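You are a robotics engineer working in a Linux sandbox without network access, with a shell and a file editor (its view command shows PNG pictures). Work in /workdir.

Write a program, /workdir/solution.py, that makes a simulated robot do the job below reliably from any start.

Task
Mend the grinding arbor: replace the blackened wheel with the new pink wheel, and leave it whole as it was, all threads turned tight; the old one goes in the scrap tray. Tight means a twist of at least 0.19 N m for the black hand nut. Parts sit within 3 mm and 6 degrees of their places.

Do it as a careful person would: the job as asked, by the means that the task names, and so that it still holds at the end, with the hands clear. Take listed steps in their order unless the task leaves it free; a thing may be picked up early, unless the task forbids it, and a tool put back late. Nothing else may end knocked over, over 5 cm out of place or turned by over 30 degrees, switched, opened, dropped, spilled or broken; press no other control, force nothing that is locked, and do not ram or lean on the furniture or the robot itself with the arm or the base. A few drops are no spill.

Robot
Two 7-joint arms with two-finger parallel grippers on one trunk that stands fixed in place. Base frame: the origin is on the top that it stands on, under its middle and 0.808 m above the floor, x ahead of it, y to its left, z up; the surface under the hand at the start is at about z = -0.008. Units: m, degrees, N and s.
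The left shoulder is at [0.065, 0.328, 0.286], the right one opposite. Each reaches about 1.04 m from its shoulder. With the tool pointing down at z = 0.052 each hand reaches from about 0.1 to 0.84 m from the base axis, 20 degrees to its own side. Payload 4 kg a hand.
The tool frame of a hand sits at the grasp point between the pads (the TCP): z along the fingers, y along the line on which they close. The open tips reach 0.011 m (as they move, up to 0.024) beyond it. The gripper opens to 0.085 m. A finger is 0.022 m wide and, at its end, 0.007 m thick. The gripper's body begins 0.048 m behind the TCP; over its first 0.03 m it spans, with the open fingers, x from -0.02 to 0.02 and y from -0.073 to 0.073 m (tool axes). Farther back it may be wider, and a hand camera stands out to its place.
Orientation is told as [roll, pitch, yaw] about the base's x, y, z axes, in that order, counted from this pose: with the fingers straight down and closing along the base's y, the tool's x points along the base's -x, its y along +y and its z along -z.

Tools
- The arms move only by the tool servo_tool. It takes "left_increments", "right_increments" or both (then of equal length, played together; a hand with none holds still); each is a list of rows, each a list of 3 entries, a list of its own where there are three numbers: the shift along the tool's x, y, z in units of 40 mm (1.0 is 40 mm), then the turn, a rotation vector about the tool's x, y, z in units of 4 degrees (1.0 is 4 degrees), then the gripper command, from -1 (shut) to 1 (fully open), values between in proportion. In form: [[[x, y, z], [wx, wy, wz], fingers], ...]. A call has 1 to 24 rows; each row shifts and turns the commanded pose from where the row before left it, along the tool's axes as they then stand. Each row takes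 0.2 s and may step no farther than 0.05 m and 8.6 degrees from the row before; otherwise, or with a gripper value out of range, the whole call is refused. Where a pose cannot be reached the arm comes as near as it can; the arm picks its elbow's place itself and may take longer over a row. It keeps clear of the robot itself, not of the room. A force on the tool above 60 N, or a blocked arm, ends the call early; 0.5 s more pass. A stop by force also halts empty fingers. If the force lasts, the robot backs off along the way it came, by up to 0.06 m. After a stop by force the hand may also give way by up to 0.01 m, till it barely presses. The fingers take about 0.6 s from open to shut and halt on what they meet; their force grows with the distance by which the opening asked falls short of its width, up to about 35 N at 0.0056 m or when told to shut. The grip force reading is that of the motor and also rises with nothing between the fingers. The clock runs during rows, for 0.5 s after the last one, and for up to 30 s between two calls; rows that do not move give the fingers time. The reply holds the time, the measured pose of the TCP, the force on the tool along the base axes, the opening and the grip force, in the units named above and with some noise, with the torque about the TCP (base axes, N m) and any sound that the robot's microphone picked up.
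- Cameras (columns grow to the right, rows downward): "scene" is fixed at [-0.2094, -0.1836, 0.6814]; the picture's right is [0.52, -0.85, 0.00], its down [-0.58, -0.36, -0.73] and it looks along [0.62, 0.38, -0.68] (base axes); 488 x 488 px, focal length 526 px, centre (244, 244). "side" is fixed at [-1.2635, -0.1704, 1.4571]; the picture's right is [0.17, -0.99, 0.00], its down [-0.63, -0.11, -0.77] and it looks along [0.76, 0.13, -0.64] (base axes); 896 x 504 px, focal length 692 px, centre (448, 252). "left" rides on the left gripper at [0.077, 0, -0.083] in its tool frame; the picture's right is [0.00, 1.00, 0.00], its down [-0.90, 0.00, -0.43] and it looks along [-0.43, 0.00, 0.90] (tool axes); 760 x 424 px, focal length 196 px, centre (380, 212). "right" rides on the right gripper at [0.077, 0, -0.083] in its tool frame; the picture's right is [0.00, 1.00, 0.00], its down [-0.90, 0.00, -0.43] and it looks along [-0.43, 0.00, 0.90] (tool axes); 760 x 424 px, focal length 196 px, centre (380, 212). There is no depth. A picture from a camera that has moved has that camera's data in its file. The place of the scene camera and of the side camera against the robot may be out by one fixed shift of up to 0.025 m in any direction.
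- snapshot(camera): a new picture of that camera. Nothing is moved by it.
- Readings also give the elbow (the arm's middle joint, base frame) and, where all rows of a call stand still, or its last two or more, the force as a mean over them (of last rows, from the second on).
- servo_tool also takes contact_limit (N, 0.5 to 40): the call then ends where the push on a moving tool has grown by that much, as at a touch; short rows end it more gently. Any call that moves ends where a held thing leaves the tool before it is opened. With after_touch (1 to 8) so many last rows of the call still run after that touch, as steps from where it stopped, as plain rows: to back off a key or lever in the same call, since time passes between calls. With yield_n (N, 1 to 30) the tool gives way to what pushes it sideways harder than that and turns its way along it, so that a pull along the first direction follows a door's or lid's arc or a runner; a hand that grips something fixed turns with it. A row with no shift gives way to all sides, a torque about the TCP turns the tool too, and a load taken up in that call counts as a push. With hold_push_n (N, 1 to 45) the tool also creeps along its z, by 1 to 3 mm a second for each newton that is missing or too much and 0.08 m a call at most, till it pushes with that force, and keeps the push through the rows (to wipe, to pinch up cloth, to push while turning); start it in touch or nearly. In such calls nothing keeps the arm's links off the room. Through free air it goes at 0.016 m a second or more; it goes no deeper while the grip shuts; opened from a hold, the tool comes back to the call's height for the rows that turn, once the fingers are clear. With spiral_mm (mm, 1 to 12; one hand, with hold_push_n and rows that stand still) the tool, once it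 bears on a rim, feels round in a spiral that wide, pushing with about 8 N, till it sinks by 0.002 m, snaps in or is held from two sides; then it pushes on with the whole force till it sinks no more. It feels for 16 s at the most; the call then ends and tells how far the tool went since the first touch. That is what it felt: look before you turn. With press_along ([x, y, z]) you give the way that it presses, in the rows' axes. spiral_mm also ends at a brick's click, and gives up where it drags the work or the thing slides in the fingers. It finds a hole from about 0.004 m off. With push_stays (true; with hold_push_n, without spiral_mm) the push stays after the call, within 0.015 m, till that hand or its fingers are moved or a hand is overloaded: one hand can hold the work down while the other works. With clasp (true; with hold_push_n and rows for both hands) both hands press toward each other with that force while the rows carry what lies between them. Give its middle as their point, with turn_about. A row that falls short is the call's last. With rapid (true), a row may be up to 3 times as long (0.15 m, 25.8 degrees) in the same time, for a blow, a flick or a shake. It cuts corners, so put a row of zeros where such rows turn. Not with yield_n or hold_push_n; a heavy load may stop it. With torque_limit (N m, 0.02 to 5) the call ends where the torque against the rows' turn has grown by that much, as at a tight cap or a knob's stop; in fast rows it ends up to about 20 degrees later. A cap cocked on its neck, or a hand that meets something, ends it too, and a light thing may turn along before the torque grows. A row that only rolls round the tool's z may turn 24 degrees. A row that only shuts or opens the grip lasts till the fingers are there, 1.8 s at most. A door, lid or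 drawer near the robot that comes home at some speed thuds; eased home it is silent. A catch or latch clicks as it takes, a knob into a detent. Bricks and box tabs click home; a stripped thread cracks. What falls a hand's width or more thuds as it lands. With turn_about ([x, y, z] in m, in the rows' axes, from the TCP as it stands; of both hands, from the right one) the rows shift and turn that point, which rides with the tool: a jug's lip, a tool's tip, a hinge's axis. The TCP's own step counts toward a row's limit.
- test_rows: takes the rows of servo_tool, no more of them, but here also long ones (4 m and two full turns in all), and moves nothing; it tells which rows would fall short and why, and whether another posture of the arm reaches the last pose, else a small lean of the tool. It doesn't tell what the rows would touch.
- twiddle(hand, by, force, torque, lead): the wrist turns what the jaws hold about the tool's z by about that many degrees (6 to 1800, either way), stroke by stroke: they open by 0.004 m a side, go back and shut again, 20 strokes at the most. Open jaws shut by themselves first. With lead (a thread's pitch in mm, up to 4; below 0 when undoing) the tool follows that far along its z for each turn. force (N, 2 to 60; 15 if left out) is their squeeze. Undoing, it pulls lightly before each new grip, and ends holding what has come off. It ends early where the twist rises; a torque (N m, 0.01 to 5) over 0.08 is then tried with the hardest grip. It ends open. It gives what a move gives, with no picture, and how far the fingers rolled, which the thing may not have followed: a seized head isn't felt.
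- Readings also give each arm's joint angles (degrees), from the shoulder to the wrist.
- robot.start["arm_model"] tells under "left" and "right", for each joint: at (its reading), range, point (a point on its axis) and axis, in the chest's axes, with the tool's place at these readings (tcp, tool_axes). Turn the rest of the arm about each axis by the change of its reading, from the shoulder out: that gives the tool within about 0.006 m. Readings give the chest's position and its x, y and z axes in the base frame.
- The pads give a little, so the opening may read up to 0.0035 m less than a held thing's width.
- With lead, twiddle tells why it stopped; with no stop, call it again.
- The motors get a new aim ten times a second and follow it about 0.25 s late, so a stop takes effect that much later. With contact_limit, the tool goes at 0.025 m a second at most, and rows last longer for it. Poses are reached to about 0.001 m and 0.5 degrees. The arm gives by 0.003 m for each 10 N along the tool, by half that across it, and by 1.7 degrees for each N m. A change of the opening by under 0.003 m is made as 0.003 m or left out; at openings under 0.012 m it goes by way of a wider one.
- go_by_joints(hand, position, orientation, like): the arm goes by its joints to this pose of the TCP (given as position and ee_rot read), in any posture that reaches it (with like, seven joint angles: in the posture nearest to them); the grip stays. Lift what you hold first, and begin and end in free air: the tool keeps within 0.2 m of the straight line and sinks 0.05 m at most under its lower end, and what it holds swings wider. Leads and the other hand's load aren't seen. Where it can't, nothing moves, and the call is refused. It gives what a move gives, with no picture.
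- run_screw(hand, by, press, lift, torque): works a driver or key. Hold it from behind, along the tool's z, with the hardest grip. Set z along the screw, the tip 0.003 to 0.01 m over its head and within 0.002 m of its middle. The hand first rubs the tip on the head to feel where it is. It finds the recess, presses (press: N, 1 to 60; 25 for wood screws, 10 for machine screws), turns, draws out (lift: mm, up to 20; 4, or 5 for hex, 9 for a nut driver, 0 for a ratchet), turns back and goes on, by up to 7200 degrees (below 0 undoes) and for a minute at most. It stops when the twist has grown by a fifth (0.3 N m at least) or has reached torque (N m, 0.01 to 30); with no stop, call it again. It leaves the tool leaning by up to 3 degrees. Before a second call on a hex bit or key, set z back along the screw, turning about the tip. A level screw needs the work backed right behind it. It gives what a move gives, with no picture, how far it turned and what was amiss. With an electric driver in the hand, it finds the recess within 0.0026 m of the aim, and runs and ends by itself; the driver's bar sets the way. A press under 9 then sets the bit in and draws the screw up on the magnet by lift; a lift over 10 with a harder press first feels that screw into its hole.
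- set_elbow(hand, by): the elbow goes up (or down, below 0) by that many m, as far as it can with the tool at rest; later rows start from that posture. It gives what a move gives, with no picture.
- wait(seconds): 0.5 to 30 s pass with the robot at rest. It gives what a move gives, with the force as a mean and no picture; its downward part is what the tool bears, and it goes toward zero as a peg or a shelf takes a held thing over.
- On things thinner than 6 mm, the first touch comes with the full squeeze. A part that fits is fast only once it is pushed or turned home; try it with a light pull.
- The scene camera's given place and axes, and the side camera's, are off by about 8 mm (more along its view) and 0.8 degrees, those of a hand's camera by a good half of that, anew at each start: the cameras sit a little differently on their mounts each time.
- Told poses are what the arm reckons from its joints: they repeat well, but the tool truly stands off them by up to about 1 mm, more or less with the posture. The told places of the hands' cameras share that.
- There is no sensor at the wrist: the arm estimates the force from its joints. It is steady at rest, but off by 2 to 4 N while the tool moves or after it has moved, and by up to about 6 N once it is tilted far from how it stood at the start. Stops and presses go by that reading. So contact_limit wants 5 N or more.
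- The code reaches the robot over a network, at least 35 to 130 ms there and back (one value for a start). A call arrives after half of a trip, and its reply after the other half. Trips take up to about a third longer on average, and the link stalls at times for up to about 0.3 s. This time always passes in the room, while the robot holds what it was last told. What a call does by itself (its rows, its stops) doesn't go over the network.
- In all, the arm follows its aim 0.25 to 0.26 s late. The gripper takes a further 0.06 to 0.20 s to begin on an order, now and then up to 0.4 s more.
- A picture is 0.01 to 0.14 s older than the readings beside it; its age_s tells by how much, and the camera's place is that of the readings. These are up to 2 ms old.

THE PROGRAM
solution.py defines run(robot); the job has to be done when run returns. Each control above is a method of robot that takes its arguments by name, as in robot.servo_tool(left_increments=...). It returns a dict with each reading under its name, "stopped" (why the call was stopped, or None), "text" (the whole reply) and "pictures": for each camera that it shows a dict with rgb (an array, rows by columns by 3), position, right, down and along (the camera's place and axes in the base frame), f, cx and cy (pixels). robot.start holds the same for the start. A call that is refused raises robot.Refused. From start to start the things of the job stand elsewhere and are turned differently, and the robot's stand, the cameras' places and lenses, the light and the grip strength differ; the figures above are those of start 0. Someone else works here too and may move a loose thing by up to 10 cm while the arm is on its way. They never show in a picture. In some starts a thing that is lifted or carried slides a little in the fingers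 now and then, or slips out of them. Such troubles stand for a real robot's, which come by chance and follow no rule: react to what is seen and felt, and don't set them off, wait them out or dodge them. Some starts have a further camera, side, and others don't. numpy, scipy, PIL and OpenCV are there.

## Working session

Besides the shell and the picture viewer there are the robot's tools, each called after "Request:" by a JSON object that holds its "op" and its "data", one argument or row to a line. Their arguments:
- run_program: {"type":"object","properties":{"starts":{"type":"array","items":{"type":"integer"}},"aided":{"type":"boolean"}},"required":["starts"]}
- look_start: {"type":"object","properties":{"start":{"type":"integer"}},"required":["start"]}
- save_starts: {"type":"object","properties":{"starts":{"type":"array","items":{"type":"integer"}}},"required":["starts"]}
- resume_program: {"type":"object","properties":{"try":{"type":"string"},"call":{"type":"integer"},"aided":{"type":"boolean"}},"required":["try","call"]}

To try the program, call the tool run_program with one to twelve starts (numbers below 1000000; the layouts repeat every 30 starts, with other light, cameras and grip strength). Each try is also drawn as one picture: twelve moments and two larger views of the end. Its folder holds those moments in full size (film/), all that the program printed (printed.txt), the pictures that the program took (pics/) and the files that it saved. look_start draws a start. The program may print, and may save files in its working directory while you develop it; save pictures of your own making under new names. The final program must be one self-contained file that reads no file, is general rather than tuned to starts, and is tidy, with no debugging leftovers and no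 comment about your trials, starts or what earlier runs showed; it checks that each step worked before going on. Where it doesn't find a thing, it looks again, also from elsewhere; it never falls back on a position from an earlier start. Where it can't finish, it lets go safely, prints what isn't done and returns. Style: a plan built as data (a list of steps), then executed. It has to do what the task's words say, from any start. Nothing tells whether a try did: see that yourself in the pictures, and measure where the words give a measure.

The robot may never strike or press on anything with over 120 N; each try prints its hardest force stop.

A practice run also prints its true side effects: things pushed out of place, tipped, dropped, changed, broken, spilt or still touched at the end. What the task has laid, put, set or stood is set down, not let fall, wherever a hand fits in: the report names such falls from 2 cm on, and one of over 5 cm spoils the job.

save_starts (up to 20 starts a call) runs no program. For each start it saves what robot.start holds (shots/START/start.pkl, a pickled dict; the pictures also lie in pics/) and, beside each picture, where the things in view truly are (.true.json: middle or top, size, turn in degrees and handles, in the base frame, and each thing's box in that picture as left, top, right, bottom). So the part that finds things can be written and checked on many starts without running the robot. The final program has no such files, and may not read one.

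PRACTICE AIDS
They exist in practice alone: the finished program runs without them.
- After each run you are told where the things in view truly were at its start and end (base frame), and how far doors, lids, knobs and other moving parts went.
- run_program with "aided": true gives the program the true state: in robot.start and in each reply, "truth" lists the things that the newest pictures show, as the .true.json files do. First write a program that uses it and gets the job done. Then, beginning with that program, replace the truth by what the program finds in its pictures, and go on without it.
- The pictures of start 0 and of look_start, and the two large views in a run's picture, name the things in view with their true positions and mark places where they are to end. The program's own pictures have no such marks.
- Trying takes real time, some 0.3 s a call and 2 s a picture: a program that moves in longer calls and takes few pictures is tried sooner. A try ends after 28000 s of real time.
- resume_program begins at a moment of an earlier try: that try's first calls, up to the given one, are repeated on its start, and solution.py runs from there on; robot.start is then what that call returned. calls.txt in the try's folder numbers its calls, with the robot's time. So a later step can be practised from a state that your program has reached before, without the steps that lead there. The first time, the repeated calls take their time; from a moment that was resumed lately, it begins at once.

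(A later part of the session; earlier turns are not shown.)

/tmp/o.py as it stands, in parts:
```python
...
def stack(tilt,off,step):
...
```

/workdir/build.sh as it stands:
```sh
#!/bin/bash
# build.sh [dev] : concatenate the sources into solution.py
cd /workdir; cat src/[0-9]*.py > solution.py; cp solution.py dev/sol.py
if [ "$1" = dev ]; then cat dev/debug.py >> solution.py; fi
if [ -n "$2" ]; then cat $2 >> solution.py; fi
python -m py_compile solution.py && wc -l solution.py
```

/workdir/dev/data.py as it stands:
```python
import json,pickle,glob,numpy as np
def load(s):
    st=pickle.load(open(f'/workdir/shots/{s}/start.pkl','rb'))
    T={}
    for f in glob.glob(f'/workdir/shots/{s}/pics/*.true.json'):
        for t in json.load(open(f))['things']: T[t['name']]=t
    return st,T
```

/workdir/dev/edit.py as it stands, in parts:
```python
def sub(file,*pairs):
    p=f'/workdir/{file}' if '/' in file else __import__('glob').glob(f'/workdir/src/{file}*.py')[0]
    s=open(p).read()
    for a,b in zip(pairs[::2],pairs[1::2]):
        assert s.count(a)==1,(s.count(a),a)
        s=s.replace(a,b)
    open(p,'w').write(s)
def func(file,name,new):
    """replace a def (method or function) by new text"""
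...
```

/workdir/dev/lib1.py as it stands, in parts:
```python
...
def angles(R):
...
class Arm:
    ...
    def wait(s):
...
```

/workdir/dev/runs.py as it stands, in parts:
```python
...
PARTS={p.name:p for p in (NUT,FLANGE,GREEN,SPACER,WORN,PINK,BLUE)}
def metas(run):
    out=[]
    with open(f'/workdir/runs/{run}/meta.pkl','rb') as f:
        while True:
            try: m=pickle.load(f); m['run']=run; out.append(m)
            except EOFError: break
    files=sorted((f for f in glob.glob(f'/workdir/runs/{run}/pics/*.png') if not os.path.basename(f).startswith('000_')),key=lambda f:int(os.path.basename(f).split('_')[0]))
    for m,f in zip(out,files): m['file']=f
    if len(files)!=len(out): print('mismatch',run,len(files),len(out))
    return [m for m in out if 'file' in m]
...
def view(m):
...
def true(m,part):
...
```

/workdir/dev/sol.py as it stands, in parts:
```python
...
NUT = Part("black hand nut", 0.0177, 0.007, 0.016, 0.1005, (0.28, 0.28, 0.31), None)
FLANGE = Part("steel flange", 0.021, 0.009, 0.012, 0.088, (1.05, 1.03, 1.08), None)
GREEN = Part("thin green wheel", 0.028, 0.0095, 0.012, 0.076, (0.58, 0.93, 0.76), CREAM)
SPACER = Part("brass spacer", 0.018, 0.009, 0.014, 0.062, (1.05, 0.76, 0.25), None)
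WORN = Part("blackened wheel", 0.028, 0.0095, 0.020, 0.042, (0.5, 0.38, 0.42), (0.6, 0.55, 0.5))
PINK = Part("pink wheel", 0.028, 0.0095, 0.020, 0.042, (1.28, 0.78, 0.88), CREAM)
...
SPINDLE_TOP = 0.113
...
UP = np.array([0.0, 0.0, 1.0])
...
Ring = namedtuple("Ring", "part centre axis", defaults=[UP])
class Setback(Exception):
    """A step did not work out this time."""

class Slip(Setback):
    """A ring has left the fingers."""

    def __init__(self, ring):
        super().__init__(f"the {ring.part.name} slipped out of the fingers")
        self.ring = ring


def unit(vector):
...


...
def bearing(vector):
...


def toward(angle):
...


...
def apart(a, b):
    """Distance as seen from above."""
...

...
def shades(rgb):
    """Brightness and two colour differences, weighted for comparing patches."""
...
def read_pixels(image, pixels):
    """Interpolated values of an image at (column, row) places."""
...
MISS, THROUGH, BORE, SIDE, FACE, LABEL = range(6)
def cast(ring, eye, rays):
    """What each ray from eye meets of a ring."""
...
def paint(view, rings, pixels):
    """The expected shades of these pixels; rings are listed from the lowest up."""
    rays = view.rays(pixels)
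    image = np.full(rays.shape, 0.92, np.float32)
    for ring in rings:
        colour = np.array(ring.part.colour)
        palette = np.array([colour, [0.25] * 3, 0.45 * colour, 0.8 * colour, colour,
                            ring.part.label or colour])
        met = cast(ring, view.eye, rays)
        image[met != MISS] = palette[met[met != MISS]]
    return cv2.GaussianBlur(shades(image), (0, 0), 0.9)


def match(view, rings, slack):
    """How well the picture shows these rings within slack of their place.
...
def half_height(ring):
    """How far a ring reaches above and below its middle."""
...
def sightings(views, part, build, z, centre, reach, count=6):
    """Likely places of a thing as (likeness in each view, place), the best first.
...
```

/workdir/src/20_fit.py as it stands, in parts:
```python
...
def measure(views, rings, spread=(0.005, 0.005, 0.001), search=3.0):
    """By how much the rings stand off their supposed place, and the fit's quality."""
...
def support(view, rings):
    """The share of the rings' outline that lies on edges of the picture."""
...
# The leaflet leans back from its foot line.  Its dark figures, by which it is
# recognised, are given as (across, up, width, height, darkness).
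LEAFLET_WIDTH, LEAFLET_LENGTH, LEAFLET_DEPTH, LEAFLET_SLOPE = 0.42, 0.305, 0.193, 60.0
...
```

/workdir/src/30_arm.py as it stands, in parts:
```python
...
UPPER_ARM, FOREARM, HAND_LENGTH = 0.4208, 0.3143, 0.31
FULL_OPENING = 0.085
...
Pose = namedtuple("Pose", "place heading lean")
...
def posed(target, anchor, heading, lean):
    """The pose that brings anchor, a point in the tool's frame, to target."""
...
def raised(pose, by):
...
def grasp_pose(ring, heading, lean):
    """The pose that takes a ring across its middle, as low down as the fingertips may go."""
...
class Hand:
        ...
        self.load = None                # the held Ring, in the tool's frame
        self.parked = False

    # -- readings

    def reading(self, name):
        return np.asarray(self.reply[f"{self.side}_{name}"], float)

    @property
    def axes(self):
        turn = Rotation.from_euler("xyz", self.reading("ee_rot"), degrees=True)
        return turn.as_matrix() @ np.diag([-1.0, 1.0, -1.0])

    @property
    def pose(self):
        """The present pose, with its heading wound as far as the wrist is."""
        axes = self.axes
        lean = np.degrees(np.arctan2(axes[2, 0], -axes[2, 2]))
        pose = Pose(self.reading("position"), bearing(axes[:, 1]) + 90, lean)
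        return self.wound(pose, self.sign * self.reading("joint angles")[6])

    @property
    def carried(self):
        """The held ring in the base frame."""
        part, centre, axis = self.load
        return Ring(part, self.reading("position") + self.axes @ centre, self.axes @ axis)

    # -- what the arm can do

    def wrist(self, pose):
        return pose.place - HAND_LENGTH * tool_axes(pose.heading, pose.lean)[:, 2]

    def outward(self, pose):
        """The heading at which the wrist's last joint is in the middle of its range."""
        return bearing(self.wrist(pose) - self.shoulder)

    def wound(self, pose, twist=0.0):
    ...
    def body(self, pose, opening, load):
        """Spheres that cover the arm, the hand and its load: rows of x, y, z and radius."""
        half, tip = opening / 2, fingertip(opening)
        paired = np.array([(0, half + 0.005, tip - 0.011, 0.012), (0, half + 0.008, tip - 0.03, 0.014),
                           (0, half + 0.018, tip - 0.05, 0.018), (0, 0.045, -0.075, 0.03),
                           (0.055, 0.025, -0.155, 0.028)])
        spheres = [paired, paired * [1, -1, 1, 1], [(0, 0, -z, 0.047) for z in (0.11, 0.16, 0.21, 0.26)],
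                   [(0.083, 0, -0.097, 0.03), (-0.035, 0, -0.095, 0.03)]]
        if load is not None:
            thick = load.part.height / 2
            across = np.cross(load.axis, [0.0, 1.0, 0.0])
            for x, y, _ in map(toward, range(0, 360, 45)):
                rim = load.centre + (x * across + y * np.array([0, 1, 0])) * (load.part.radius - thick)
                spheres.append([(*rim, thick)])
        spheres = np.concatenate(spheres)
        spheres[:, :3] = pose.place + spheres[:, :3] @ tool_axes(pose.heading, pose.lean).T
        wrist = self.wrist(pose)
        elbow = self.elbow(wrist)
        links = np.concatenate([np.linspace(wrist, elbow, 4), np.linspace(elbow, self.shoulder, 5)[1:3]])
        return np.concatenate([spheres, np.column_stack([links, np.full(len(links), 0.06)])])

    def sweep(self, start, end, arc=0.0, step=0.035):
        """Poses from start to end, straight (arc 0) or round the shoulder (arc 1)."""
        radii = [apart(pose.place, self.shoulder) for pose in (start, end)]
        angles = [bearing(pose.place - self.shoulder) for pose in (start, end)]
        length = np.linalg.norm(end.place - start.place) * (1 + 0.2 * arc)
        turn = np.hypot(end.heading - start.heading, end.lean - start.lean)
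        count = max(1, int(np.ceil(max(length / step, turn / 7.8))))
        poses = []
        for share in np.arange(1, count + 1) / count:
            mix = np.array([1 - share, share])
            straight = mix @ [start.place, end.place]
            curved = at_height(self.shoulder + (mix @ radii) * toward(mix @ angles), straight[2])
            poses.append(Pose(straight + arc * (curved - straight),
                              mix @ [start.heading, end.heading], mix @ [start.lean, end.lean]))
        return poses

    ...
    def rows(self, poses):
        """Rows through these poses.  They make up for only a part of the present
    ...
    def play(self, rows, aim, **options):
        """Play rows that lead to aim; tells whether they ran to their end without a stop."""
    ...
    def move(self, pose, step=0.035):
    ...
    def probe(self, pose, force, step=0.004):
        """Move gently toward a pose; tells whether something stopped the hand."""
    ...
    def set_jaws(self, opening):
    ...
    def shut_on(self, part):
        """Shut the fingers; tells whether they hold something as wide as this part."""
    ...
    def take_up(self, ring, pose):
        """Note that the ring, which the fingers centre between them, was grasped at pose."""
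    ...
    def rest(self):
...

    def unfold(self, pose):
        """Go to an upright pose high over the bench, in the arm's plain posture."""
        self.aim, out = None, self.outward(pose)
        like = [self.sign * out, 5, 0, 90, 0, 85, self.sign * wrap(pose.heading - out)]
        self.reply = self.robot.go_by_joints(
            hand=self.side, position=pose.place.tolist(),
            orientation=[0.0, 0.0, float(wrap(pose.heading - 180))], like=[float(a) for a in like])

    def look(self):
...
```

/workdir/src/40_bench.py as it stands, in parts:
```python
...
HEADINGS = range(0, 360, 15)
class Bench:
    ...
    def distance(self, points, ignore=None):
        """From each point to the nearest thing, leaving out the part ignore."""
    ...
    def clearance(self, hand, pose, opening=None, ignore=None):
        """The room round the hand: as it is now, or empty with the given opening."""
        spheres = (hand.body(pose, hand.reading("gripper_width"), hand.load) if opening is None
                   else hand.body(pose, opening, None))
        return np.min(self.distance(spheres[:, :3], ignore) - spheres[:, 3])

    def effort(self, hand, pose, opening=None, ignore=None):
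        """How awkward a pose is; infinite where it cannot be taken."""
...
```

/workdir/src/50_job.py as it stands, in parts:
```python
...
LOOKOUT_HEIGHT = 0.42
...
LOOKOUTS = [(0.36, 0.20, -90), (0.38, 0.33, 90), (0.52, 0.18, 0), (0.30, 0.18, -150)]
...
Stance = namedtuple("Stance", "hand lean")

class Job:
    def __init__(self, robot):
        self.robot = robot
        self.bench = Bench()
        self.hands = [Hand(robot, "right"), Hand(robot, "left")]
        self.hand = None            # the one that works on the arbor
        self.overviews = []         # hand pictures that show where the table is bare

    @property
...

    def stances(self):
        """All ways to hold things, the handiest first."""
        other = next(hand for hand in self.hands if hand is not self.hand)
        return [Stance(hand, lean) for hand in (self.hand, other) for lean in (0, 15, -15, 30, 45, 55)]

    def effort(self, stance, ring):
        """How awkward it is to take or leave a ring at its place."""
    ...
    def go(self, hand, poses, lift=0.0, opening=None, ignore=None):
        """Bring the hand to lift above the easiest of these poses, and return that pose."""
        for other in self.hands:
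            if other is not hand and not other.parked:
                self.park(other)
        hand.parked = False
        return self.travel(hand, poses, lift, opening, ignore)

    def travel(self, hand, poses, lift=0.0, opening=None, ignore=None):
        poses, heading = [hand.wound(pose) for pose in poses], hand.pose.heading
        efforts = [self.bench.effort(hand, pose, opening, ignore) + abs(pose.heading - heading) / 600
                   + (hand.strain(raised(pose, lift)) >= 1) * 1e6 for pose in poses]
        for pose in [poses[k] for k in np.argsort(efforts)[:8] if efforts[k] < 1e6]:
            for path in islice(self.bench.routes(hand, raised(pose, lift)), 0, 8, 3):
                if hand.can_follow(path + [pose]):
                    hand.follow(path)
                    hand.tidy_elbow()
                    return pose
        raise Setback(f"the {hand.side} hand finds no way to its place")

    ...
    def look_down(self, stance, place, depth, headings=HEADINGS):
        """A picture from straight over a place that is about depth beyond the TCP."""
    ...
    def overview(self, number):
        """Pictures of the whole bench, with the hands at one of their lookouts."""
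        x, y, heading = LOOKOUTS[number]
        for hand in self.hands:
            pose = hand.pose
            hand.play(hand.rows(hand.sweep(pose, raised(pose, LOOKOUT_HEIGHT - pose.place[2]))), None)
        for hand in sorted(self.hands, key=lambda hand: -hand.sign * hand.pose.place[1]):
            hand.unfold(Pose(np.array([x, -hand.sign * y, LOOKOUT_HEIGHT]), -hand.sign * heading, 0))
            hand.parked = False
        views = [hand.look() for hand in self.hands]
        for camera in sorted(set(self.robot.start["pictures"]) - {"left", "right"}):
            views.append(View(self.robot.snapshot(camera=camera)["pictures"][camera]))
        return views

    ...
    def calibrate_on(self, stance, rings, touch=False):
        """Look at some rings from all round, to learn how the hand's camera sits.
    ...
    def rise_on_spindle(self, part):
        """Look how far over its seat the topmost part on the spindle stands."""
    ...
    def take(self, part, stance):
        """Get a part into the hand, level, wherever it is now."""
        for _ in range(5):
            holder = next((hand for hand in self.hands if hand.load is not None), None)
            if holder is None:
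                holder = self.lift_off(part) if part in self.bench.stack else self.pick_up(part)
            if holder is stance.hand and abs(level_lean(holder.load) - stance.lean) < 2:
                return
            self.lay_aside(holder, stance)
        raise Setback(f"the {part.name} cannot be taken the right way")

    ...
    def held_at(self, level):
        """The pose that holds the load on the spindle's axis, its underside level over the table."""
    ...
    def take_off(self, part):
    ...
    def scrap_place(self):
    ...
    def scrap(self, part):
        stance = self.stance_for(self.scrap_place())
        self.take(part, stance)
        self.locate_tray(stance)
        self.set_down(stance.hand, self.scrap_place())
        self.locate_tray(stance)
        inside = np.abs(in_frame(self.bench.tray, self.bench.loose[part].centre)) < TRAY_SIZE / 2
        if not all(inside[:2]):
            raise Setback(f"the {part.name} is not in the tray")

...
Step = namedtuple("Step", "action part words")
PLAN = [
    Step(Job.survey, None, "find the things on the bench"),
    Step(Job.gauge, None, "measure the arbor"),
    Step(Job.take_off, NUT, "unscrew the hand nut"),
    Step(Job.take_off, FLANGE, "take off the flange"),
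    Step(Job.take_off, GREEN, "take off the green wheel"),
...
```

View /workdir/pics/fl.png

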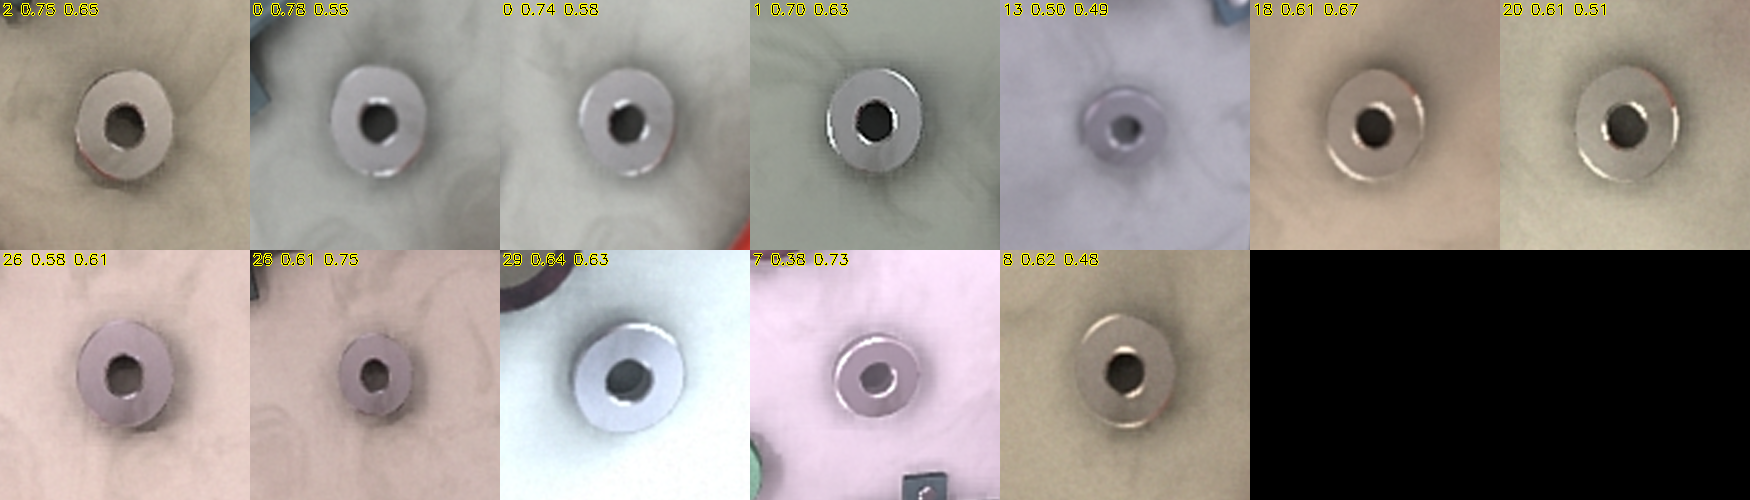

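```bash
cd /workdir && grep -A200 "start the hand nut" runs/013_start8/log.txt | grep "roll\|tidy" | sed 's/ F .*Tz/ Tz/; s/left hand out of reach, approached as far as the arm can//' | cut -c1-260 | head -14; grep "slide_down" runs/013_start8/log.txt runs/013_start26/log.txt -h | cut -c1-200; for r in runs/013_start*; do echo -n "${r##*start}: "; python - $r <<'E'
import sys,re,numpy as np
Q=np.array([list(map(int,m.split())) for m in re.findall(r' g \d+ \[([-\d ]+)\]',open(sys.argv[1]+'/log.txt').read())][4:])
print(Q.min(0),Q.max(0))
E
done; grep -oh "heard.*" runs/013_start*/log.txt | cut -c1-100 | sed 's/[0-9.]\+/N/g' | sort | uniq -c
```

```text
385 565s l start_nut/present/pick_up/locate/look_down/go/tidy_elbow [-186.6 -21.4 159.1] [0.2 -0.2 150.1] Tz 0.03 w 54.0 g 0 [32 32 -26 98 -164 -54 146] : row 1
391 570s l start_nut/present/pick_up/go/tidy_elbow [-120.3 -59.9 53.6] [0.2 -0.2 150.1] Tz -0.02 w 54.0 g 0 [36 48 -17 88 -163 -47 150] : row 1
409 598s l start_nut/roll [-2.3 7.7 123.8] [0.3 -1.2 107.5] Tz -0.05 w 34.8 g 38 [4 78 -94 71 -101 -98 176] : row 9 (row 9: joint 7 at its end (1 is at the shoulder); short by 0.0 m and 4.0 degrees)
416 611s l tighten/reach_round/go/tidy_elbow [0.1 0. 163.8] [0.1 0. -93.7] Tz -0.03 w 48.0 g 0 [29 44 -9 69 -173 -67 55] : row 1
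421 615s l tighten/regrip_nut/roll [0.4 -0.2 129.3] [0.1 0. -93.6] Tz 0.05 w 48.0 g 0 [22 48 -24 72 -160 -64 47]
426 623s l tighten/roll [0.3 -0.8 134. ] [0. 0.1 107.4] Tz -0.03 w 35.2 g 39 [5 81 -101 70 -95 -103 176] : row 8 (row 8: joint 7 at its end (1 is at the shoulder); short by 0.0 m and 16.0 degrees)
428 627s l tighten/regrip_nut/roll [-0. 0.1 134.7] [0.1 -0.1 -93.7] Tz 0.00 w 48.0 g 0 [12 54 -46 71 -142 -70 35]
429 629s l tighten/regrip_nut/tidy_elbow [-0.2 0.2 134.4] [0. -0.1 -93.9] Tz -0.28 w 48.0 g 0 [26 47 -16 72 -167 -64 52] : row 1
434 637s l tighten/roll [0.5 -1.2 134.5] [-0.1 0. 107.1] Tz -0.03 w 35.2 g 38 [6 84 -107 70 -90 -108 176] : row 8 (row 8: joint 7 at its end (1 is at the shoulder); short by 0.0 m and 16.0 degrees)
436 641s l tighten/regrip_nut/roll [0.8 0.5 134.8] [0. -0.1 -93.4] Tz 0.05 w 47.2 g 0 [12 54 -48 71 -141 -71 34]
437 643s l tighten/regrip_nut/tidy_elbow [0.7 0.4 134.8] [0. -0.1 -93.4] Tz -0.08 w 47.2 g 0 [23 47 -20 71 -164 -64 49] : row 1
442 652s l tighten/roll [0.3 -0.9 133.5] [-0.5 0.1 106.8] Tz -0.04 w 35.2 g 38 [7 87 -112 71 -86 -111 175] : row 8 (row 8: joint 7 at its end (1 is at the shoulder); short by 0.002 m and 15.0 degrees)
444 656s l tighten/regrip_nut/roll [-2.1 0.4 135. ] [0.2 0.2 -93.6] Tz -0.05 w 47.2 g 0 [12 54 -46 71 -142 -70 35]
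445 658s l tighten/regrip_nut/tidy_elbow [-2.2 0.1 133.8] [0.2 0.2 -93.9] Tz -0.06 w 47.2 g 0 [24 47 -20 72 -164 -64 49] : row 1
271 419s l put_on/slide_down/probe [-0.6 0. 125.6] [0.2 0. 146.2] F [-0.8 0.6 -0.8] Tz 0.10 w 56.0 g 39 [13 54 -44 72 -144 -69 156]
272 425s l put_on/slide_down/probe [-0.2 -0.2 66. ] [0.2 0. 146.2] F [0.1 -0.4 0.6] Tz 0.12 w 56.0 g 39 [13 58 -42 74 -140 -62 154]
273 426s l put_on/slide_down/probe [-0.1 -0.4 64.2] [0. 0.1 146.2] F [1.3 0.9 1.2] Tz -0.03 w 56.0 g 38 [14 58 -42 75 -140 -62 153] TOUCH
300 457s l put_on/slide_down/probe [0.4 0.2 129.1] [0. -0.1 146.4] F [2.1 -2.1 -0.4] Tz -0.06 w 36.0 g 39 [14 52 -41 71 -146 -68 158]
301 462s l put_on/slide_down/probe [0.8 -0.8 87.1] [0.1 0.3 146.4] F [-0.6 -0.4 7.7] Tz -0.05 w 36.0 g 39 [13 57 -43 74 -141 -64 154]
350 518s l put_on/slide_down/probe [0.2 -0.2 125.7] [0.1 0. 146.2] F [0.4 0.7 1. ] Tz 0.03 w 56.0 g 39 [14 53 -41 71 -146 -68 158]
351 521s l put_on/slide_down/probe [0.3 -0.7 97.4] [-0.2 0.3 146.2] F [0.5 0.5 9.3] Tz 0.03 w 56.0 g 39 [14 55 -40 73 -144 -64 156]
379 556s l put_on/slide_down/probe [0.5 0.3 128.7] [-0.1 0.1 146. ] F [-0.2 -0.7 0.8] Tz -0.13 w 42.0 g 39 [14 53 -42 71 -145 -68 157]
380 558s l put_on/slide_down/probe [-0.2 0. 114.6] [-0.1 0.2 146. ] F [0. 0.4 3.4] Tz -0.01 w 42.0 g 38 [14 54 -42 72 -144 -67 156] TOUCH
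246 389s r put_on/slide_down/probe [0.4 0.2 125.8] [0.2 -0.5 -108.7] F [0. -0.4 -2. ] Tz 0.01 w 56.0 g 31 [74 45 4 74 -3 61 2]
247 395s r put_on/slide_down/probe [0.6 0.7 68.2] [-0.1 -0.2 -108.7] F [-3.3 2.1 1.4] Tz 0.11 w 56.0 g 32 [73 49 4 77 -4 54 3]
248 396s r put_on/slide_down/probe [0.5 0.6 64. ] [0. -0.2 -108.7] F [-3.2 -2.1 8.4] Tz 0.26 w 56.0 g 32 [73 50 4 78 -4 53 3]
273 426s r put_on/slide_down/probe [-0.1 -0.4 128.6] [0.1 -0.2 -108.8] F [1.1 -1.7 -0.7] Tz 0.12 w 36.0 g 32 [74 45 6 75 -4 61 3]
274 430s r put_on/slide_down/probe [0.2 -0.3 86.9] [-0.1 -0.1 -108.7] F [1.1 -2.6 0.1] Tz -0.01 w 36.0 g 32 [74 48 5 77 -5 56 3] TOUCH
314 474s r put_on/slide_down/probe [-0.2 0.1 125.8] [0.2 0.1 -108.7] F [0.2 -1. -1.7] Tz -0.01 w 55.7 g 32 [74 45 5 75 -4 60 3]
315 478s r put_on/slide_down/probe [0.3 0.1 98. ] [0.1 0. -108.6] F [0.2 -1.6 -0.1] Tz 0.01 w 55.7 g 32 [74 47 5 76 -4 57 3] TOUCH
0: [ -83    1  -87   83  -57   16 -132] [ 87  55  91 131  60  94 125]
1: [ -29    2  -76   39  -65   27 -121] [ 79  66 103 115  63  99 141]
11: [  -6    2  -78   67  -54   20 -114] [ 67  66  70 124  65  94 138]
13: [ -33    1  -69   67  -62   32 -113] [ 83  62  82 105  55  94 118]
18: [ -28    2  -88   84  -56    9 -150] [106  55  91 137  60  94 112]
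19: [ -16    0  -87   52  -54   21 -118] [114  53  96 137  57 103 121]
20: [ -40    1  -87   64  -89   18 -131] [105  63  94 131  61  94 171]
26: [ -34   -4  -78   43  -53   11 -128] [102  68  66 136  65 102 118]
29: [ -32    2  -65   58  -63   32 -108] [ 77  64  80 108  52  94 113]
4: [  -7    1  -76   77  -50   10 -124] [106  58  68 135  62  94 118]
7: [ -58    1  -88   84  -56   19 -101] [ 50  56  91 131  61  94 128]
8: [-123    2 -121   53 -174 -118 -114] [105  89  73 121  55  94 176]
      1 heard: thud stopped in row N (left hand): the held thing left the tool; the commanded pose is now t
```

```bash
cd /workdir && grep "^[0-9]* [0-9]*s l " runs/013_start8/log.txt | sed 's/ F .*Tz/ Tz/; s/left hand out of reach, approached as far as the arm can//' | awk '{ if (match($0,/g [0-9]+ \[[-0-9 ]+\]/)) { s=substr($0,RSTART,RLENGTH); split(s,a,/[\[\] ]+/); f=(a[8]<0); if (NR<=2 || f!=pf) {print prev; print $0}; pf=f; prev=$0 } }' | cut -c1-230; grep -A14 "put on the pink" runs/013_start8/log.txt | sed 's/ F .*Tz/ Tz/' | cut -c1-200; python - <<'E'
import sys; sys.path.insert(0,'/workdir/dev')
from data import *
for s in range(30):
    st,T=load(s)
    for h in('left','right'):
        q=np.array(st[h+'_joint angles'])
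        if q[5]<0 or abs(q[4])>60 or q[1]<-5: print(s,h,q.round())
E
```

```text
2 2s l survey/overview [336.3 166.7 420.6] [0. 0. 0.] Tz -0.17 w 85.3 g 0 [19 1 -12 84 0 94 149]
2 2s l survey/overview [336.3 166.7 420.6] [0. 0. 0.] Tz -0.17 w 85.3 g 0 [19 1 -12 84 0 94 149]
4 12s l survey/overview/unfold [360.1 200.3 419.6] [-0.1 0. 89.9] Tz -0.22 w 85.3 g 0 [17 2 -7 84 0 94 67]
246 391s l put_on/present/lay_aside/set_down/move/follow [-68.6 -117.8 67.3] [0. 55. 164.9] Tz 0.09 w 65.6 g 0 [105 72 63 115 -156 16 82]
248 394s l put_on/present/pick_up/locate/look_down/go/follow [-133.4 -101.2 100.7] [0.1 0.1 165.1] Tz 0.08 w 65.6 g 0 [36 47 -25 81 -158 -56 128]
===== put on the pink wheel
> stance_for ('left', 55)
225 360s l put_on/present/pick_up/locate/look_down/go/follow [283.1 215.5 32.2] [-0.1 55. 135. ] Tz 0.45 w 66.0 g 0 [-29 79 -48 72 -19 13 89]
226 363s l put_on/present/pick_up/locate/look_down/go/tidy_elbow [283.4 215. 32.6] [-0.1 55. 135. ] Tz 0.36 w 66.0 g 0 [-12 68 -9 72 -86 35 129] left hand out of reach, approached as far as the arm ca
227 364s l put_on/present/pick_up/locate/look_down/look/rest [283.2 215. 32.3] [-0.1 55. 135. ] Tz 0.37 w 66.0 g 0 [-12 68 -9 72 -86 34 129]
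228 SNAP left put_on/present/pick_up/locate/look_down/look
> sightings [(([90]), ([942.5, 102.8, 3.7]))]
> measure (([-0.3, -0.3, -0.1]), 1.0)
229 365s l put_on/present/pick_up/set_jaws [283.2 215.1 32.3] [-0.1 55. 135. ] Tz 0.36 w 74.0 g 0 [-12 68 -9 72 -86 34 129]
231 368s l put_on/present/pick_up/go/follow [391. 97.2 53.9] [0.1 55. 165.3] Tz 0.10 w 74.0 g 0 [16 72 5 56 -138 4 135]
232 369s l put_on/present/pick_up/look/rest [391. 97.4 53.7] [0. 55. 165.3] Tz 0.11 w 74.0 g 0 [16 72 5 56 -138 4 135]
233 SNAP left put_on/present/pick_up/look
234 370s l put_on/present/pick_up/move/follow [390.7 96.1 45.9] [0.1 55. 165.2] Tz 0.14 w 74.0 g 0 [17 72 6 56 -139 5 134]
235 371s l put_on/present/pick_up/probe [390.9 96.8 27.3] [0.1 55. 165.3] Tz 0.42 w 74.0 g 0 [18 74 8 55 -140 6 133]
236 372s l put_on/present/pick_up/probe [391.3 97.3 21.9] [0. 54.9 164.8] Tz 0.25 w 74.0 g 0 [17 75 8 55 -139 7 133]
0 left [110. -38.  75. 100.  37.  91. 141.]
4 left [118. -32.  70.  99.  30.  92. 130.]
16 right [119. -29.  71.  93.  28.  96. 133.]
19 left [116. -39.  75.  95.  38.  95. 139.]
20 left [126. -33.  73.  93.  31.  96. 128.]
28 left [ 97. -20.  68. 100.  18.  88. 149.]
```

```bash
cd /workdir/dev && cat > t_slide.py <<'E'
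from runs import *
for run in sorted(os.listdir('/workdir/runs')):
  if not run.startswith(tuple(sys.argv[1:])): continue
  out=[]
  for m in metas(run):
    if m.get('load'):
        part=PARTS[m['load'][0]]; t=true(m,part)
        if not t: continue
        R=m['axes']; ring=Ring(part,m['pose'][0]+R@m['load'][1],R@m['load'][2]); v=view(m)
        d=R.T@(np.array(t[0])-ring.centre)*1000
        zs=np.arange(-0.004,0.0121,0.0005)
        S=[support(v,[ring._replace(centre=ring.centre-z*UP)]) for z in zs]
        out.append(f"{part.name.split()[-2][:3]} {d.round().astype(int)} t{t[1]} v{zs[np.argmax(S)]*1000:.1f}/{max(S):.2f}")
  print(run[9:],' | '.join(out).replace('  ',' '))
E
python t_slide.py 011 013
```

```text
0 
2 bla [1 0 0] t0 v0.0/0.82 | pin [0 0 0] t0 v0.5/0.87 | bra [0 0 1] t0 v0.0/0.56 | gre [0 0 1] t0 v0.0/0.73 | ste [0 0 1] t0 v-1.5/0.57 | han [0 0 1] t0 v0.0/0.51
0 bla [ 1 0 -1] t1 v-1.5/0.55 | pin [ 0 0 -1] t0 v-2.5/0.64 | bra [-1 0 -1] t0 v-2.0/0.49 | gre [1 0 0] t0 v-1.0/0.74 | ste [-1 0 -1] t1 v-2.0/0.40 | han [ 0 0 -1] t0 v-2.0/0.57
1 bla [-1 0 0] t0 v-0.5/0.85 | pin [-1 0 -1] t0 v-1.0/0.77 | bra [-1 0 -1] t0 v-1.0/0.61 | gre [-1 -1 0] t0 v-0.5/0.76 | ste [-1 0 0] t0 v-2.0/0.57 | han [-1 0 0] t0 v-1.5/0.57
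11 
13 
18 bla [1 0 0] t1 v1.0/0.61 | pin [ 2 0 -1] t0 v0.0/0.64 | bra [ 1 0 -1] t0 v-0.5/0.66 | gre [ 2 0 -1] t0 v0.0/0.71 | ste [ 2 0 -1] t0 v1.0/0.61 | han [ 0 0 -1] t0 v1.0/0.61
19 bla [ 0 -1 1] t0 v0.5/0.60
20 bla [-1 0 1] t1 v0.5/0.38 | pin [ 1 0 -1] t0 v-0.5/0.70 | bra [0 0 0] t0 v-0.5/0.68 | gre [ 0 0 -1] t1 v-0.5/0.76 | ste [0 0 0] t0 v-1.0/0.60 | han [ 1 0 -1] t0 v0.5/0.54
26 bla [0 0 0] t0 v-0.5/0.72 | pin [0 0 0] t0 v-1.0/0.74 | bra [0 0 0] t0 v0.0/0.64 | gre [0 1 0] t0 v-1.0/0.75
29 
4 
7 
8 bla [1 1 0] t0 v0.5/0.57 | pin [ 0 -1 0] t0 v-0.5/0.81 | bra [ 0 -1 -1] t0 v-1.0/0.60 | gre [ 0 -1 -1] t0 v-2.0/0.68 | ste [1 0 0] t0 v0.5/0.58 | han [0 0 0] t0 v0.5/0.63
```

```bash
cd /workdir; for r in runs/013_start*; do echo -n "${r##*start}: "; grep "set_down/probe" $r/log.txt | sed 's/\]/ /' | awk '{printf "%s ", $7}'; echo; done; grep -h -A12 "SETBACK the blackened wheel slipped" runs/013_start4/log.txt | head -14 | cut -c1-140
```

```text
0: 26.4 24.4 22.9 25.9 26.6 
1: 25.8 24.4 22.8 26.9 25.7 
11: 25. 24.9 23. 27.8 21.9 21.7 21.5 22.1 22.2 21.8 22.5 22. 21.9 22.4 22. 21.9 22. 22. 21.3 21.7 22.3 22. 21.3 21.9 21.5 27.8 21.8 22.2 22.8 
13: 25.3 25.2 22.5 26.9 23.1 21.8 22.5 22. 22.2 22.1 22. 22. 22.3 21.8 21.9 21.9 22.4 22.3 22.2 21.5 22. 22.2 22.4 22.1 21.4 21.7 21.7 21.9 22.1 26.3 22.1 21.4 22.2 22.2 
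18: 24.6 25.3 23.6 25.7 25.9 
19: 25.1 25. 23. 26.6 27.5 
20: 25.3 24.1 22.5 26. 27.5 24.4 
26: 25. 24.3 21.7 26.5 25.6 
29: 26. 26.9 23.2 26. 22.9 21.6 22.2 22. 21.9 21.2 28.4 21.6 22.3 21.9 25.8 27.3 21.9 22.3 21.4 22.1 22.5 21.9 24.1 21.5 22.1 22. 22.1 21.7 22.1 22. 22. 21.7 
4: 25.9 24.8 22.5 30.2 21.5 22. 21.8 21.9 21.8 21.3 22.4 21.3 21.9 22. 21.9 21.8 21.9 21.6 22.1 21.7 22.1 22.5 
7: 25.6 24. 23. 26.4 22. 22.7 22.2 21.9 22. 22.1 22.3 21.8 22.5 21.9 22.1 22.2 21.9 22. 21.7 22. 22.1 21.6 21.6 21.7 21.3 22.1 22.4 21.7 22.1 22.1 22. 21.9 21.9 22. 
8: 25.2 24.3 23.2 26.2 26.9 21.8 
!!!!! SETBACK the blackened wheel slipped out of the fingers
211 344s r recover/set_jaws [0.1 -0.7 135.6] [-0.1 0.3 -113.7] F [0.2 -1.2 0.4] Tz -0.06 w 84.8 g 0 [73 32 10 100 -7 49 7]
212 347s r recover/probe [-0.2 -0.6 175.4] [-0.1 0.3 -113.7] F [-0.3 -1. -0.1] Tz -0.08 w 84.8 g 0 [73 28 10 97 -6 55 6]
> stance_for ('right', 15)
214 349s r scrap/lift_off/rise_on_spindle/go/follow [0.1 -0.2 169.6] [-0.1 0.3 -113.7] F [0.2 -0.2 0.2] Tz -0.09 w 84.8 g 0 [73 29 10 97 -6 
215 350s r scrap/lift_off/rise_on_spindle/look/rest [0.1 -0.2 169.7] [-0.1 0.3 -113.7] F [0.3 -0.3 0.1] Tz -0.08 w 84.8 g 0 [73 29 10 97 -6 
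216 SNAP right scrap/lift_off/rise_on_spindle/look
> rise_on_spindle 0.0
217 352s r scrap/lift_off/reach_round/set_jaws [0.2 -0.1 169.6] [-0.2 -0.2 -113.7] F [0.5 -0.2 0.6] Tz 0.04 w 68.0 g 0 [72 29 10 96 -6 55 6]
219 353s r scrap/lift_off/reach_round/go/follow [-0.2 0. 159.6] [0.2 -0.3 -113.7] F [0.1 -0.5 0.8] Tz 0.07 w 68.0 g 0 [73 30 10 97 -6 54 6]
220 354s r scrap/lift_off/reach_round/move/follow [0. -0.5 150. ] [0. 0. -114.] F [-0.8 0.4 1.2] Tz 0.05 w 68.0 g 0 [72 31 10 98 -6 52 6]
221 359s r scrap/lift_off/reach_round/probe [0.4 0.2 67.8] [0. 0. -114.] F [-1. -1.4 1.7] Tz -0.15 w 68.0 g 0 [71 39 8 103 -8 39 7]
222 360s r scrap/lift_off/reach_round/move/follow [-0.1 -0.6 63.7] [0. 0. -114.] F [-0.7 -1.5 2. ] Tz 0.04 w 68.0 g 0 [71 39 8 103 -8 38 7]
--
```

```bash
cd /workdir/dev
python - <<'E'
from edit import *
sub('10','''        colour = np.array(ring.part.colour)
        palette = np.array([colour, [0.25] * 3, 0.45 * colour, 0.8 * colour, colour,
                            ring.part.label or colour])
        met = cast(ring, view.eye, rays)
''','''        colour, met = np.array(ring.part.colour), cast(ring, view.eye, rays)
        if ring.part is FLANGE and len(rings) == 1 and np.any(met == FACE):
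            # Polished steel is as bright as whatever it mirrors.
            colour *= np.clip(np.median(read_pixels(view.shades[..., 0], pixels[met == FACE])), 0.45, 1.2)
        palette = np.array([colour, [0.25] * 3, 0.45 * colour, 0.8 * colour, colour,
                            ring.part.label or colour])
''')
sub('00','(1.05, 1.03, 1.08)','(1.02, 1.0, 1.05)')
sub('30','''        length = np.linalg.norm(end.place - start.place) * (1 + 0.2 * arc)
''','''        length = max(np.linalg.norm(end.place - start.place), arc * np.linalg.norm(
            [radii[1] - radii[0], max(radii) * np.radians(angles[1] - angles[0]), end.place[2] - start.place[2]]))
''',
'''        elbow = self.elbow(wrist)
        links = np.concatenate([np.linspace(wrist, elbow, 4), np.linspace(elbow, self.shoulder, 5)[1:3]])
        return np.concatenate([spheres, np.column_stack([links, np.full(len(links), 0.06)])])
''','''        elbows = np.array([self.elbow(wrist, swing) for swing in (-60, 0, 60)])
        links = np.concatenate([np.linspace(wrist, elbows, 4), np.linspace(elbows, self.shoulder, 5)[1:3]])
        return np.concatenate([spheres, np.insert(links.reshape(-1, 3), 3, 0.055, axis=1)])
''',
'''        """Spheres that cover the arm, the hand and its load: rows of x, y, z and radius."""''',
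'''        """Spheres (x, y, z, radius) that cover the hand, its load and wherever the arm may swing."""''',
'''    # -- what the arm can do
''','''    @property
    def contorted(self):
        """Whether the wrist has flipped over, which leaves it too little room to turn."""
        joints = self.reading("joint angles")
        return abs(self.pose.lean) < 5 and (joints[5] < -5 or abs(joints[4]) > 105)

    # -- what the arm can do
''')
func('30','elbow','''
    def elbow(self, wrist, swing=0):
        """The elbow's place when it has swung aside from the top by this angle."""
        span = np.linalg.norm(wrist - self.shoulder)
        out = (wrist - self.shoulder) / span
        top = unit(UP - out[2] * out)
        aside = toward(swing)[:2] @ [top, toward(bearing(out) + 90)]
        along = min((span ** 2 + UPPER_ARM ** 2 - FOREARM ** 2) / (2 * span), UPPER_ARM)
        return self.shoulder + along * out + np.sqrt(UPPER_ARM ** 2 - along ** 2) * aside
''')
sub('40','''        return np.min(self.distance(spheres[:, :3], ignore) - spheres[:, 3])
''','''        other_arm = apart(spheres, hand.shoulder * [1, -1, 1]) - 0.055
        return np.min(np.minimum(self.distance(spheres[:, :3], ignore), other_arm) - spheres[:, 3])
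''')
func('50','stances','''
    def stances(self):
        """All ways to hold things, with how much of a detour each is."""
        return {Stance(hand, lean): abs(lean) / 40 + (lean < 0) / 4 + (hand is not self.hand)
                for hand in self.hands for lean in (0, 15, -15, 30, 45, 55)}
''')
func('50','stance_for','''
    def stance_for(self, wanted, *rings):
        """A stance for the first of these rings that is within reach: the wanted one, if it will do."""
        for ring in rings:
            if self.effort(wanted, ring) < 2:
                return wanted
            efforts = {stance: self.effort(stance, ring) + detour for stance, detour in self.stances().items()}
            if np.isfinite(min(efforts.values())):
                return min(efforts, key=efforts.get)
        raise Setback(f"no hand reaches the place of the {rings[0].part.name}")
''')
sub('50','''        hand.parked = False
        return self.travel(hand, poses, lift, opening, ignore)
''','''        hand.parked = False
        with suppress(NoWay):
            pose = self.travel(hand, poses, lift, opening, ignore)
            if not hand.contorted:
                return pose
        hand.rise(LOOKOUT_HEIGHT)
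        hand.unfold(lookout(hand, 0))
        return self.travel(hand, poses, lift, opening, ignore)
''',
'''raise Setback(f"the {hand.side} hand finds no way''','''raise NoWay(f"the {hand.side} hand finds no way''',
'''class Job:''','''def lookout(hand, number):
    x, y, heading = LOOKOUTS[number]
    return Pose(np.array([x, -hand.sign * y, LOOKOUT_HEIGHT]), -hand.sign * heading, 0)


class Job:''',
'''        x, y, heading = LOOKOUTS[number]
        for hand in self.hands:
            pose = hand.pose
            hand.play(hand.rows(hand.sweep(pose, raised(pose, LOOKOUT_HEIGHT - pose.place[2]))), None)
''','''        for hand in self.hands:
            hand.rise(LOOKOUT_HEIGHT)
''',
'''hand.unfold(Pose(np.array([x, -hand.sign * y, LOOKOUT_HEIGHT]), -hand.sign * heading, 0))''','''hand.unfold(lookout(hand, number))''',
'self.pick_up(part)','self.pick_up(part, stance)',
'stance = self.stance_for(self.scrap_place())','stance = self.stance_for(self.upright, self.scrap_place())')
sub('00','''class Slip(Setback):''','''class NoWay(Setback):
    """No clear way leads to where a hand is wanted."""


class Slip(Setback):''')
sub('30','''    def unfold(self''','''    def rise(self, z):
        """Go up to this height, drawing in as far as the arm's length requires."""
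        start = self.pose
        end = raised(start, max(z - start.place[2], 0.0))
        out = self.wrist(end) - self.shoulder
        excess = max(apart(out, (0, 0)) - np.sqrt(0.7 ** 2 - out[2] ** 2), 0.0)
        end = end._replace(place=end.place - excess * toward(bearing(out)))
        self.play(self.rows(self.sweep(start, end)), None)

    def unfold(self''')
func('50','recognise','''
    def candidates(self, views, part, near, reach):
        """Rings that might be this loose part, the likeliest first."""
        z = self.bench.table + part.height / 2
        return [Ring(part, place) for _, place in sightings(views, part, lambda p: [Ring(part, p)], z, near, reach)
                if self.bench.distance(place[None], part)[0] > 0.005]

    def leads(self, part, wanted):
        """Places where a loose part may lie, found by looking ever more widely."""
        last = self.bench.loose[part]
        yield last
        yield from self.candidates([self.look_at(last, wanted, 0.22)[0]], part, last.centre, 0.35)[:3]
        for number in range(len(LOOKOUTS)):
            yield from self.candidates(self.overview(number), part, (0.45, 0.0), 0.65)[:3]

    def look_at(self, ring, wanted, depth):
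        """A picture from over a ring, and the stance in which it was taken."""
        self.bench.loose[ring.part] = ring
        stance = self.stance_for(wanted, ring, ring._replace(centre=ring.centre + 0.16 * UP))
        return self.look_down(stance, ring.centre, depth), stance

    def examine(self, guess, wanted):
        """Measure a part from close by; returns its ring, or None if it isn't about there."""
        for _ in range(3):
            view, stance = self.look_at(guess, wanted, 0.05)
            for ring in self.candidates([view], guess.part, guess.centre, 0.15):
                shift, quality = measure([view], [ring], (0.005, 0.005, 0.005))
                if quality > 0.4:
                    break
            else:
                return None
            if apart(ring.centre, guess.centre) < 0.02:
                if stance.hand.mount is None:
                    shift = self.calibrate_on(stance, [ring])[0]
                else:
                    shift = measure([view], [ring])[0]
                return ring._replace(centre=ring.centre + shift * [1, 1, 0])
            guess = ring
        return None
''')
func('50','locate','''
    def locate(self, part, wanted):
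        """Find a loose part, wherever it has got to."""
        last, tried = self.bench.loose[part], []
        for guess in self.leads(part, wanted):
            if sum(apart(guess.centre, place) < 0.02 for place in tried) < 2:
                tried.append(guess.centre)
                ring = self.examine(guess, wanted)
                self.bench.loose[part] = ring or last
                if ring is not None:
                    return ring
        raise Setback(f"the {part.name} is nowhere to be seen")
''')
func('50','pick_up','''
    def pick_up(self, part, wanted):
        """Take a loose part, in the wanted stance if it lies within reach of that."""
        for _ in range(3):
            ring = self.locate(part, wanted)
            hand, lean = self.stance_for(wanted, ring)
            opening, lift = 2 * part.radius + 0.018, 2 * half_height(ring) + 0.012
            hand.set_jaws(opening)
            poses = [grasp_pose(ring, heading, lean) for heading in HEADINGS]
            pose = self.go(hand, poses, lift, opening - 0.006, part)
            if match(hand.look(), [ring], 0.003)[0] > 0.3:
                break
        else:
            raise Setback(f"the {part.name} is not where it was seen")
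        hand.move(raised(pose, lift - 0.008))
        hand.probe(pose, 8, step=0.003)
        hand.rest()
        grasp = hand.pose
        if grasp.place[2] > pose.place[2] + 0.003:
            raise Setback(f"the fingers met something beside the {part.name}")
        if not hand.shut_on(part):
            raise Setback(f"the fingers missed the {part.name}")
        hand.take_up(self.bench.loose.pop(part), grasp)
        hand.look()
        hand.move(raised(pose, 0.03), step=0.01)
        return hand
''')
E
cat > x_drop.py <<'E'

def _drop_step(job, part):
    rng = np.random.default_rng(int(abs(job.bench.foot[0]) * 1e6) + len(part.name))
    hand, b = job.hand, job.bench
    for k in range(2):
        job.take(part, job.upright)
        off = rng.uniform(0.002, 0.06) if rng.random() < 0.75 else rng.uniform(0.002, 0.008)
        p = job.held_at(SPINDLE_TOP + 0.025); p = p._replace(place=p.place + off * toward(rng.uniform(0, 360)))
        job.go(hand, [p]); hand.set_jaws(FULL_OPENING); job.robot.wait(seconds=2)
        hand.move(raised(hand.pose, 0.05))
        def truth():
            for cam in [hand.side, 'scene']:
                t = [t for t in job.robot.snapshot(camera=cam)['truth'] if part.name in t['name']]
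                if t: return t[0]
        t = truth()
        if t is None: print(part.name, 'GONE'); return
        c = np.array(t['centre']); print(part.name, f'off {off*1000:.0f} -> r {apart(c, b.foot)*1000:.0f} z {(c[2]-b.table-part.height/2)*1000:.0f} tilt', t['tilt'])
        ring = Ring(part, c)
        if apart(c, b.foot) < 0.015 and c[2] > 0.04:
            b.stack.append(part); job.rise_on_spindle(part); continue
        try:
            job.look_at(ring, job.upright, 0.22); v, st = job.look_at(ring, job.upright, 0.05)
            job.go(st.hand, [posed(c, [0, 0, d], h, st.lean) for h in HEADINGS for d in (0.07, 0.11, 0.16)]); st.hand.look()
        except Setback as e: print(e)
        if 5 < t['tilt'] < 175 or c[2] - b.table - part.height / 2 > 0.003 or apart(c, b.foot) < 0.08: return
    if part in b.stack: job.take_off(part)
PLAN[2:] = [Step(_drop_step, p, 'drop ' + p.name) for p in (NUT, FLANGE, GREEN, SPACER, WORN, PINK)]
ATTEMPTS = 2
E
cd ..; ./build.sh dev dev/x_drop.py
```

```text
1604 solution.py
```

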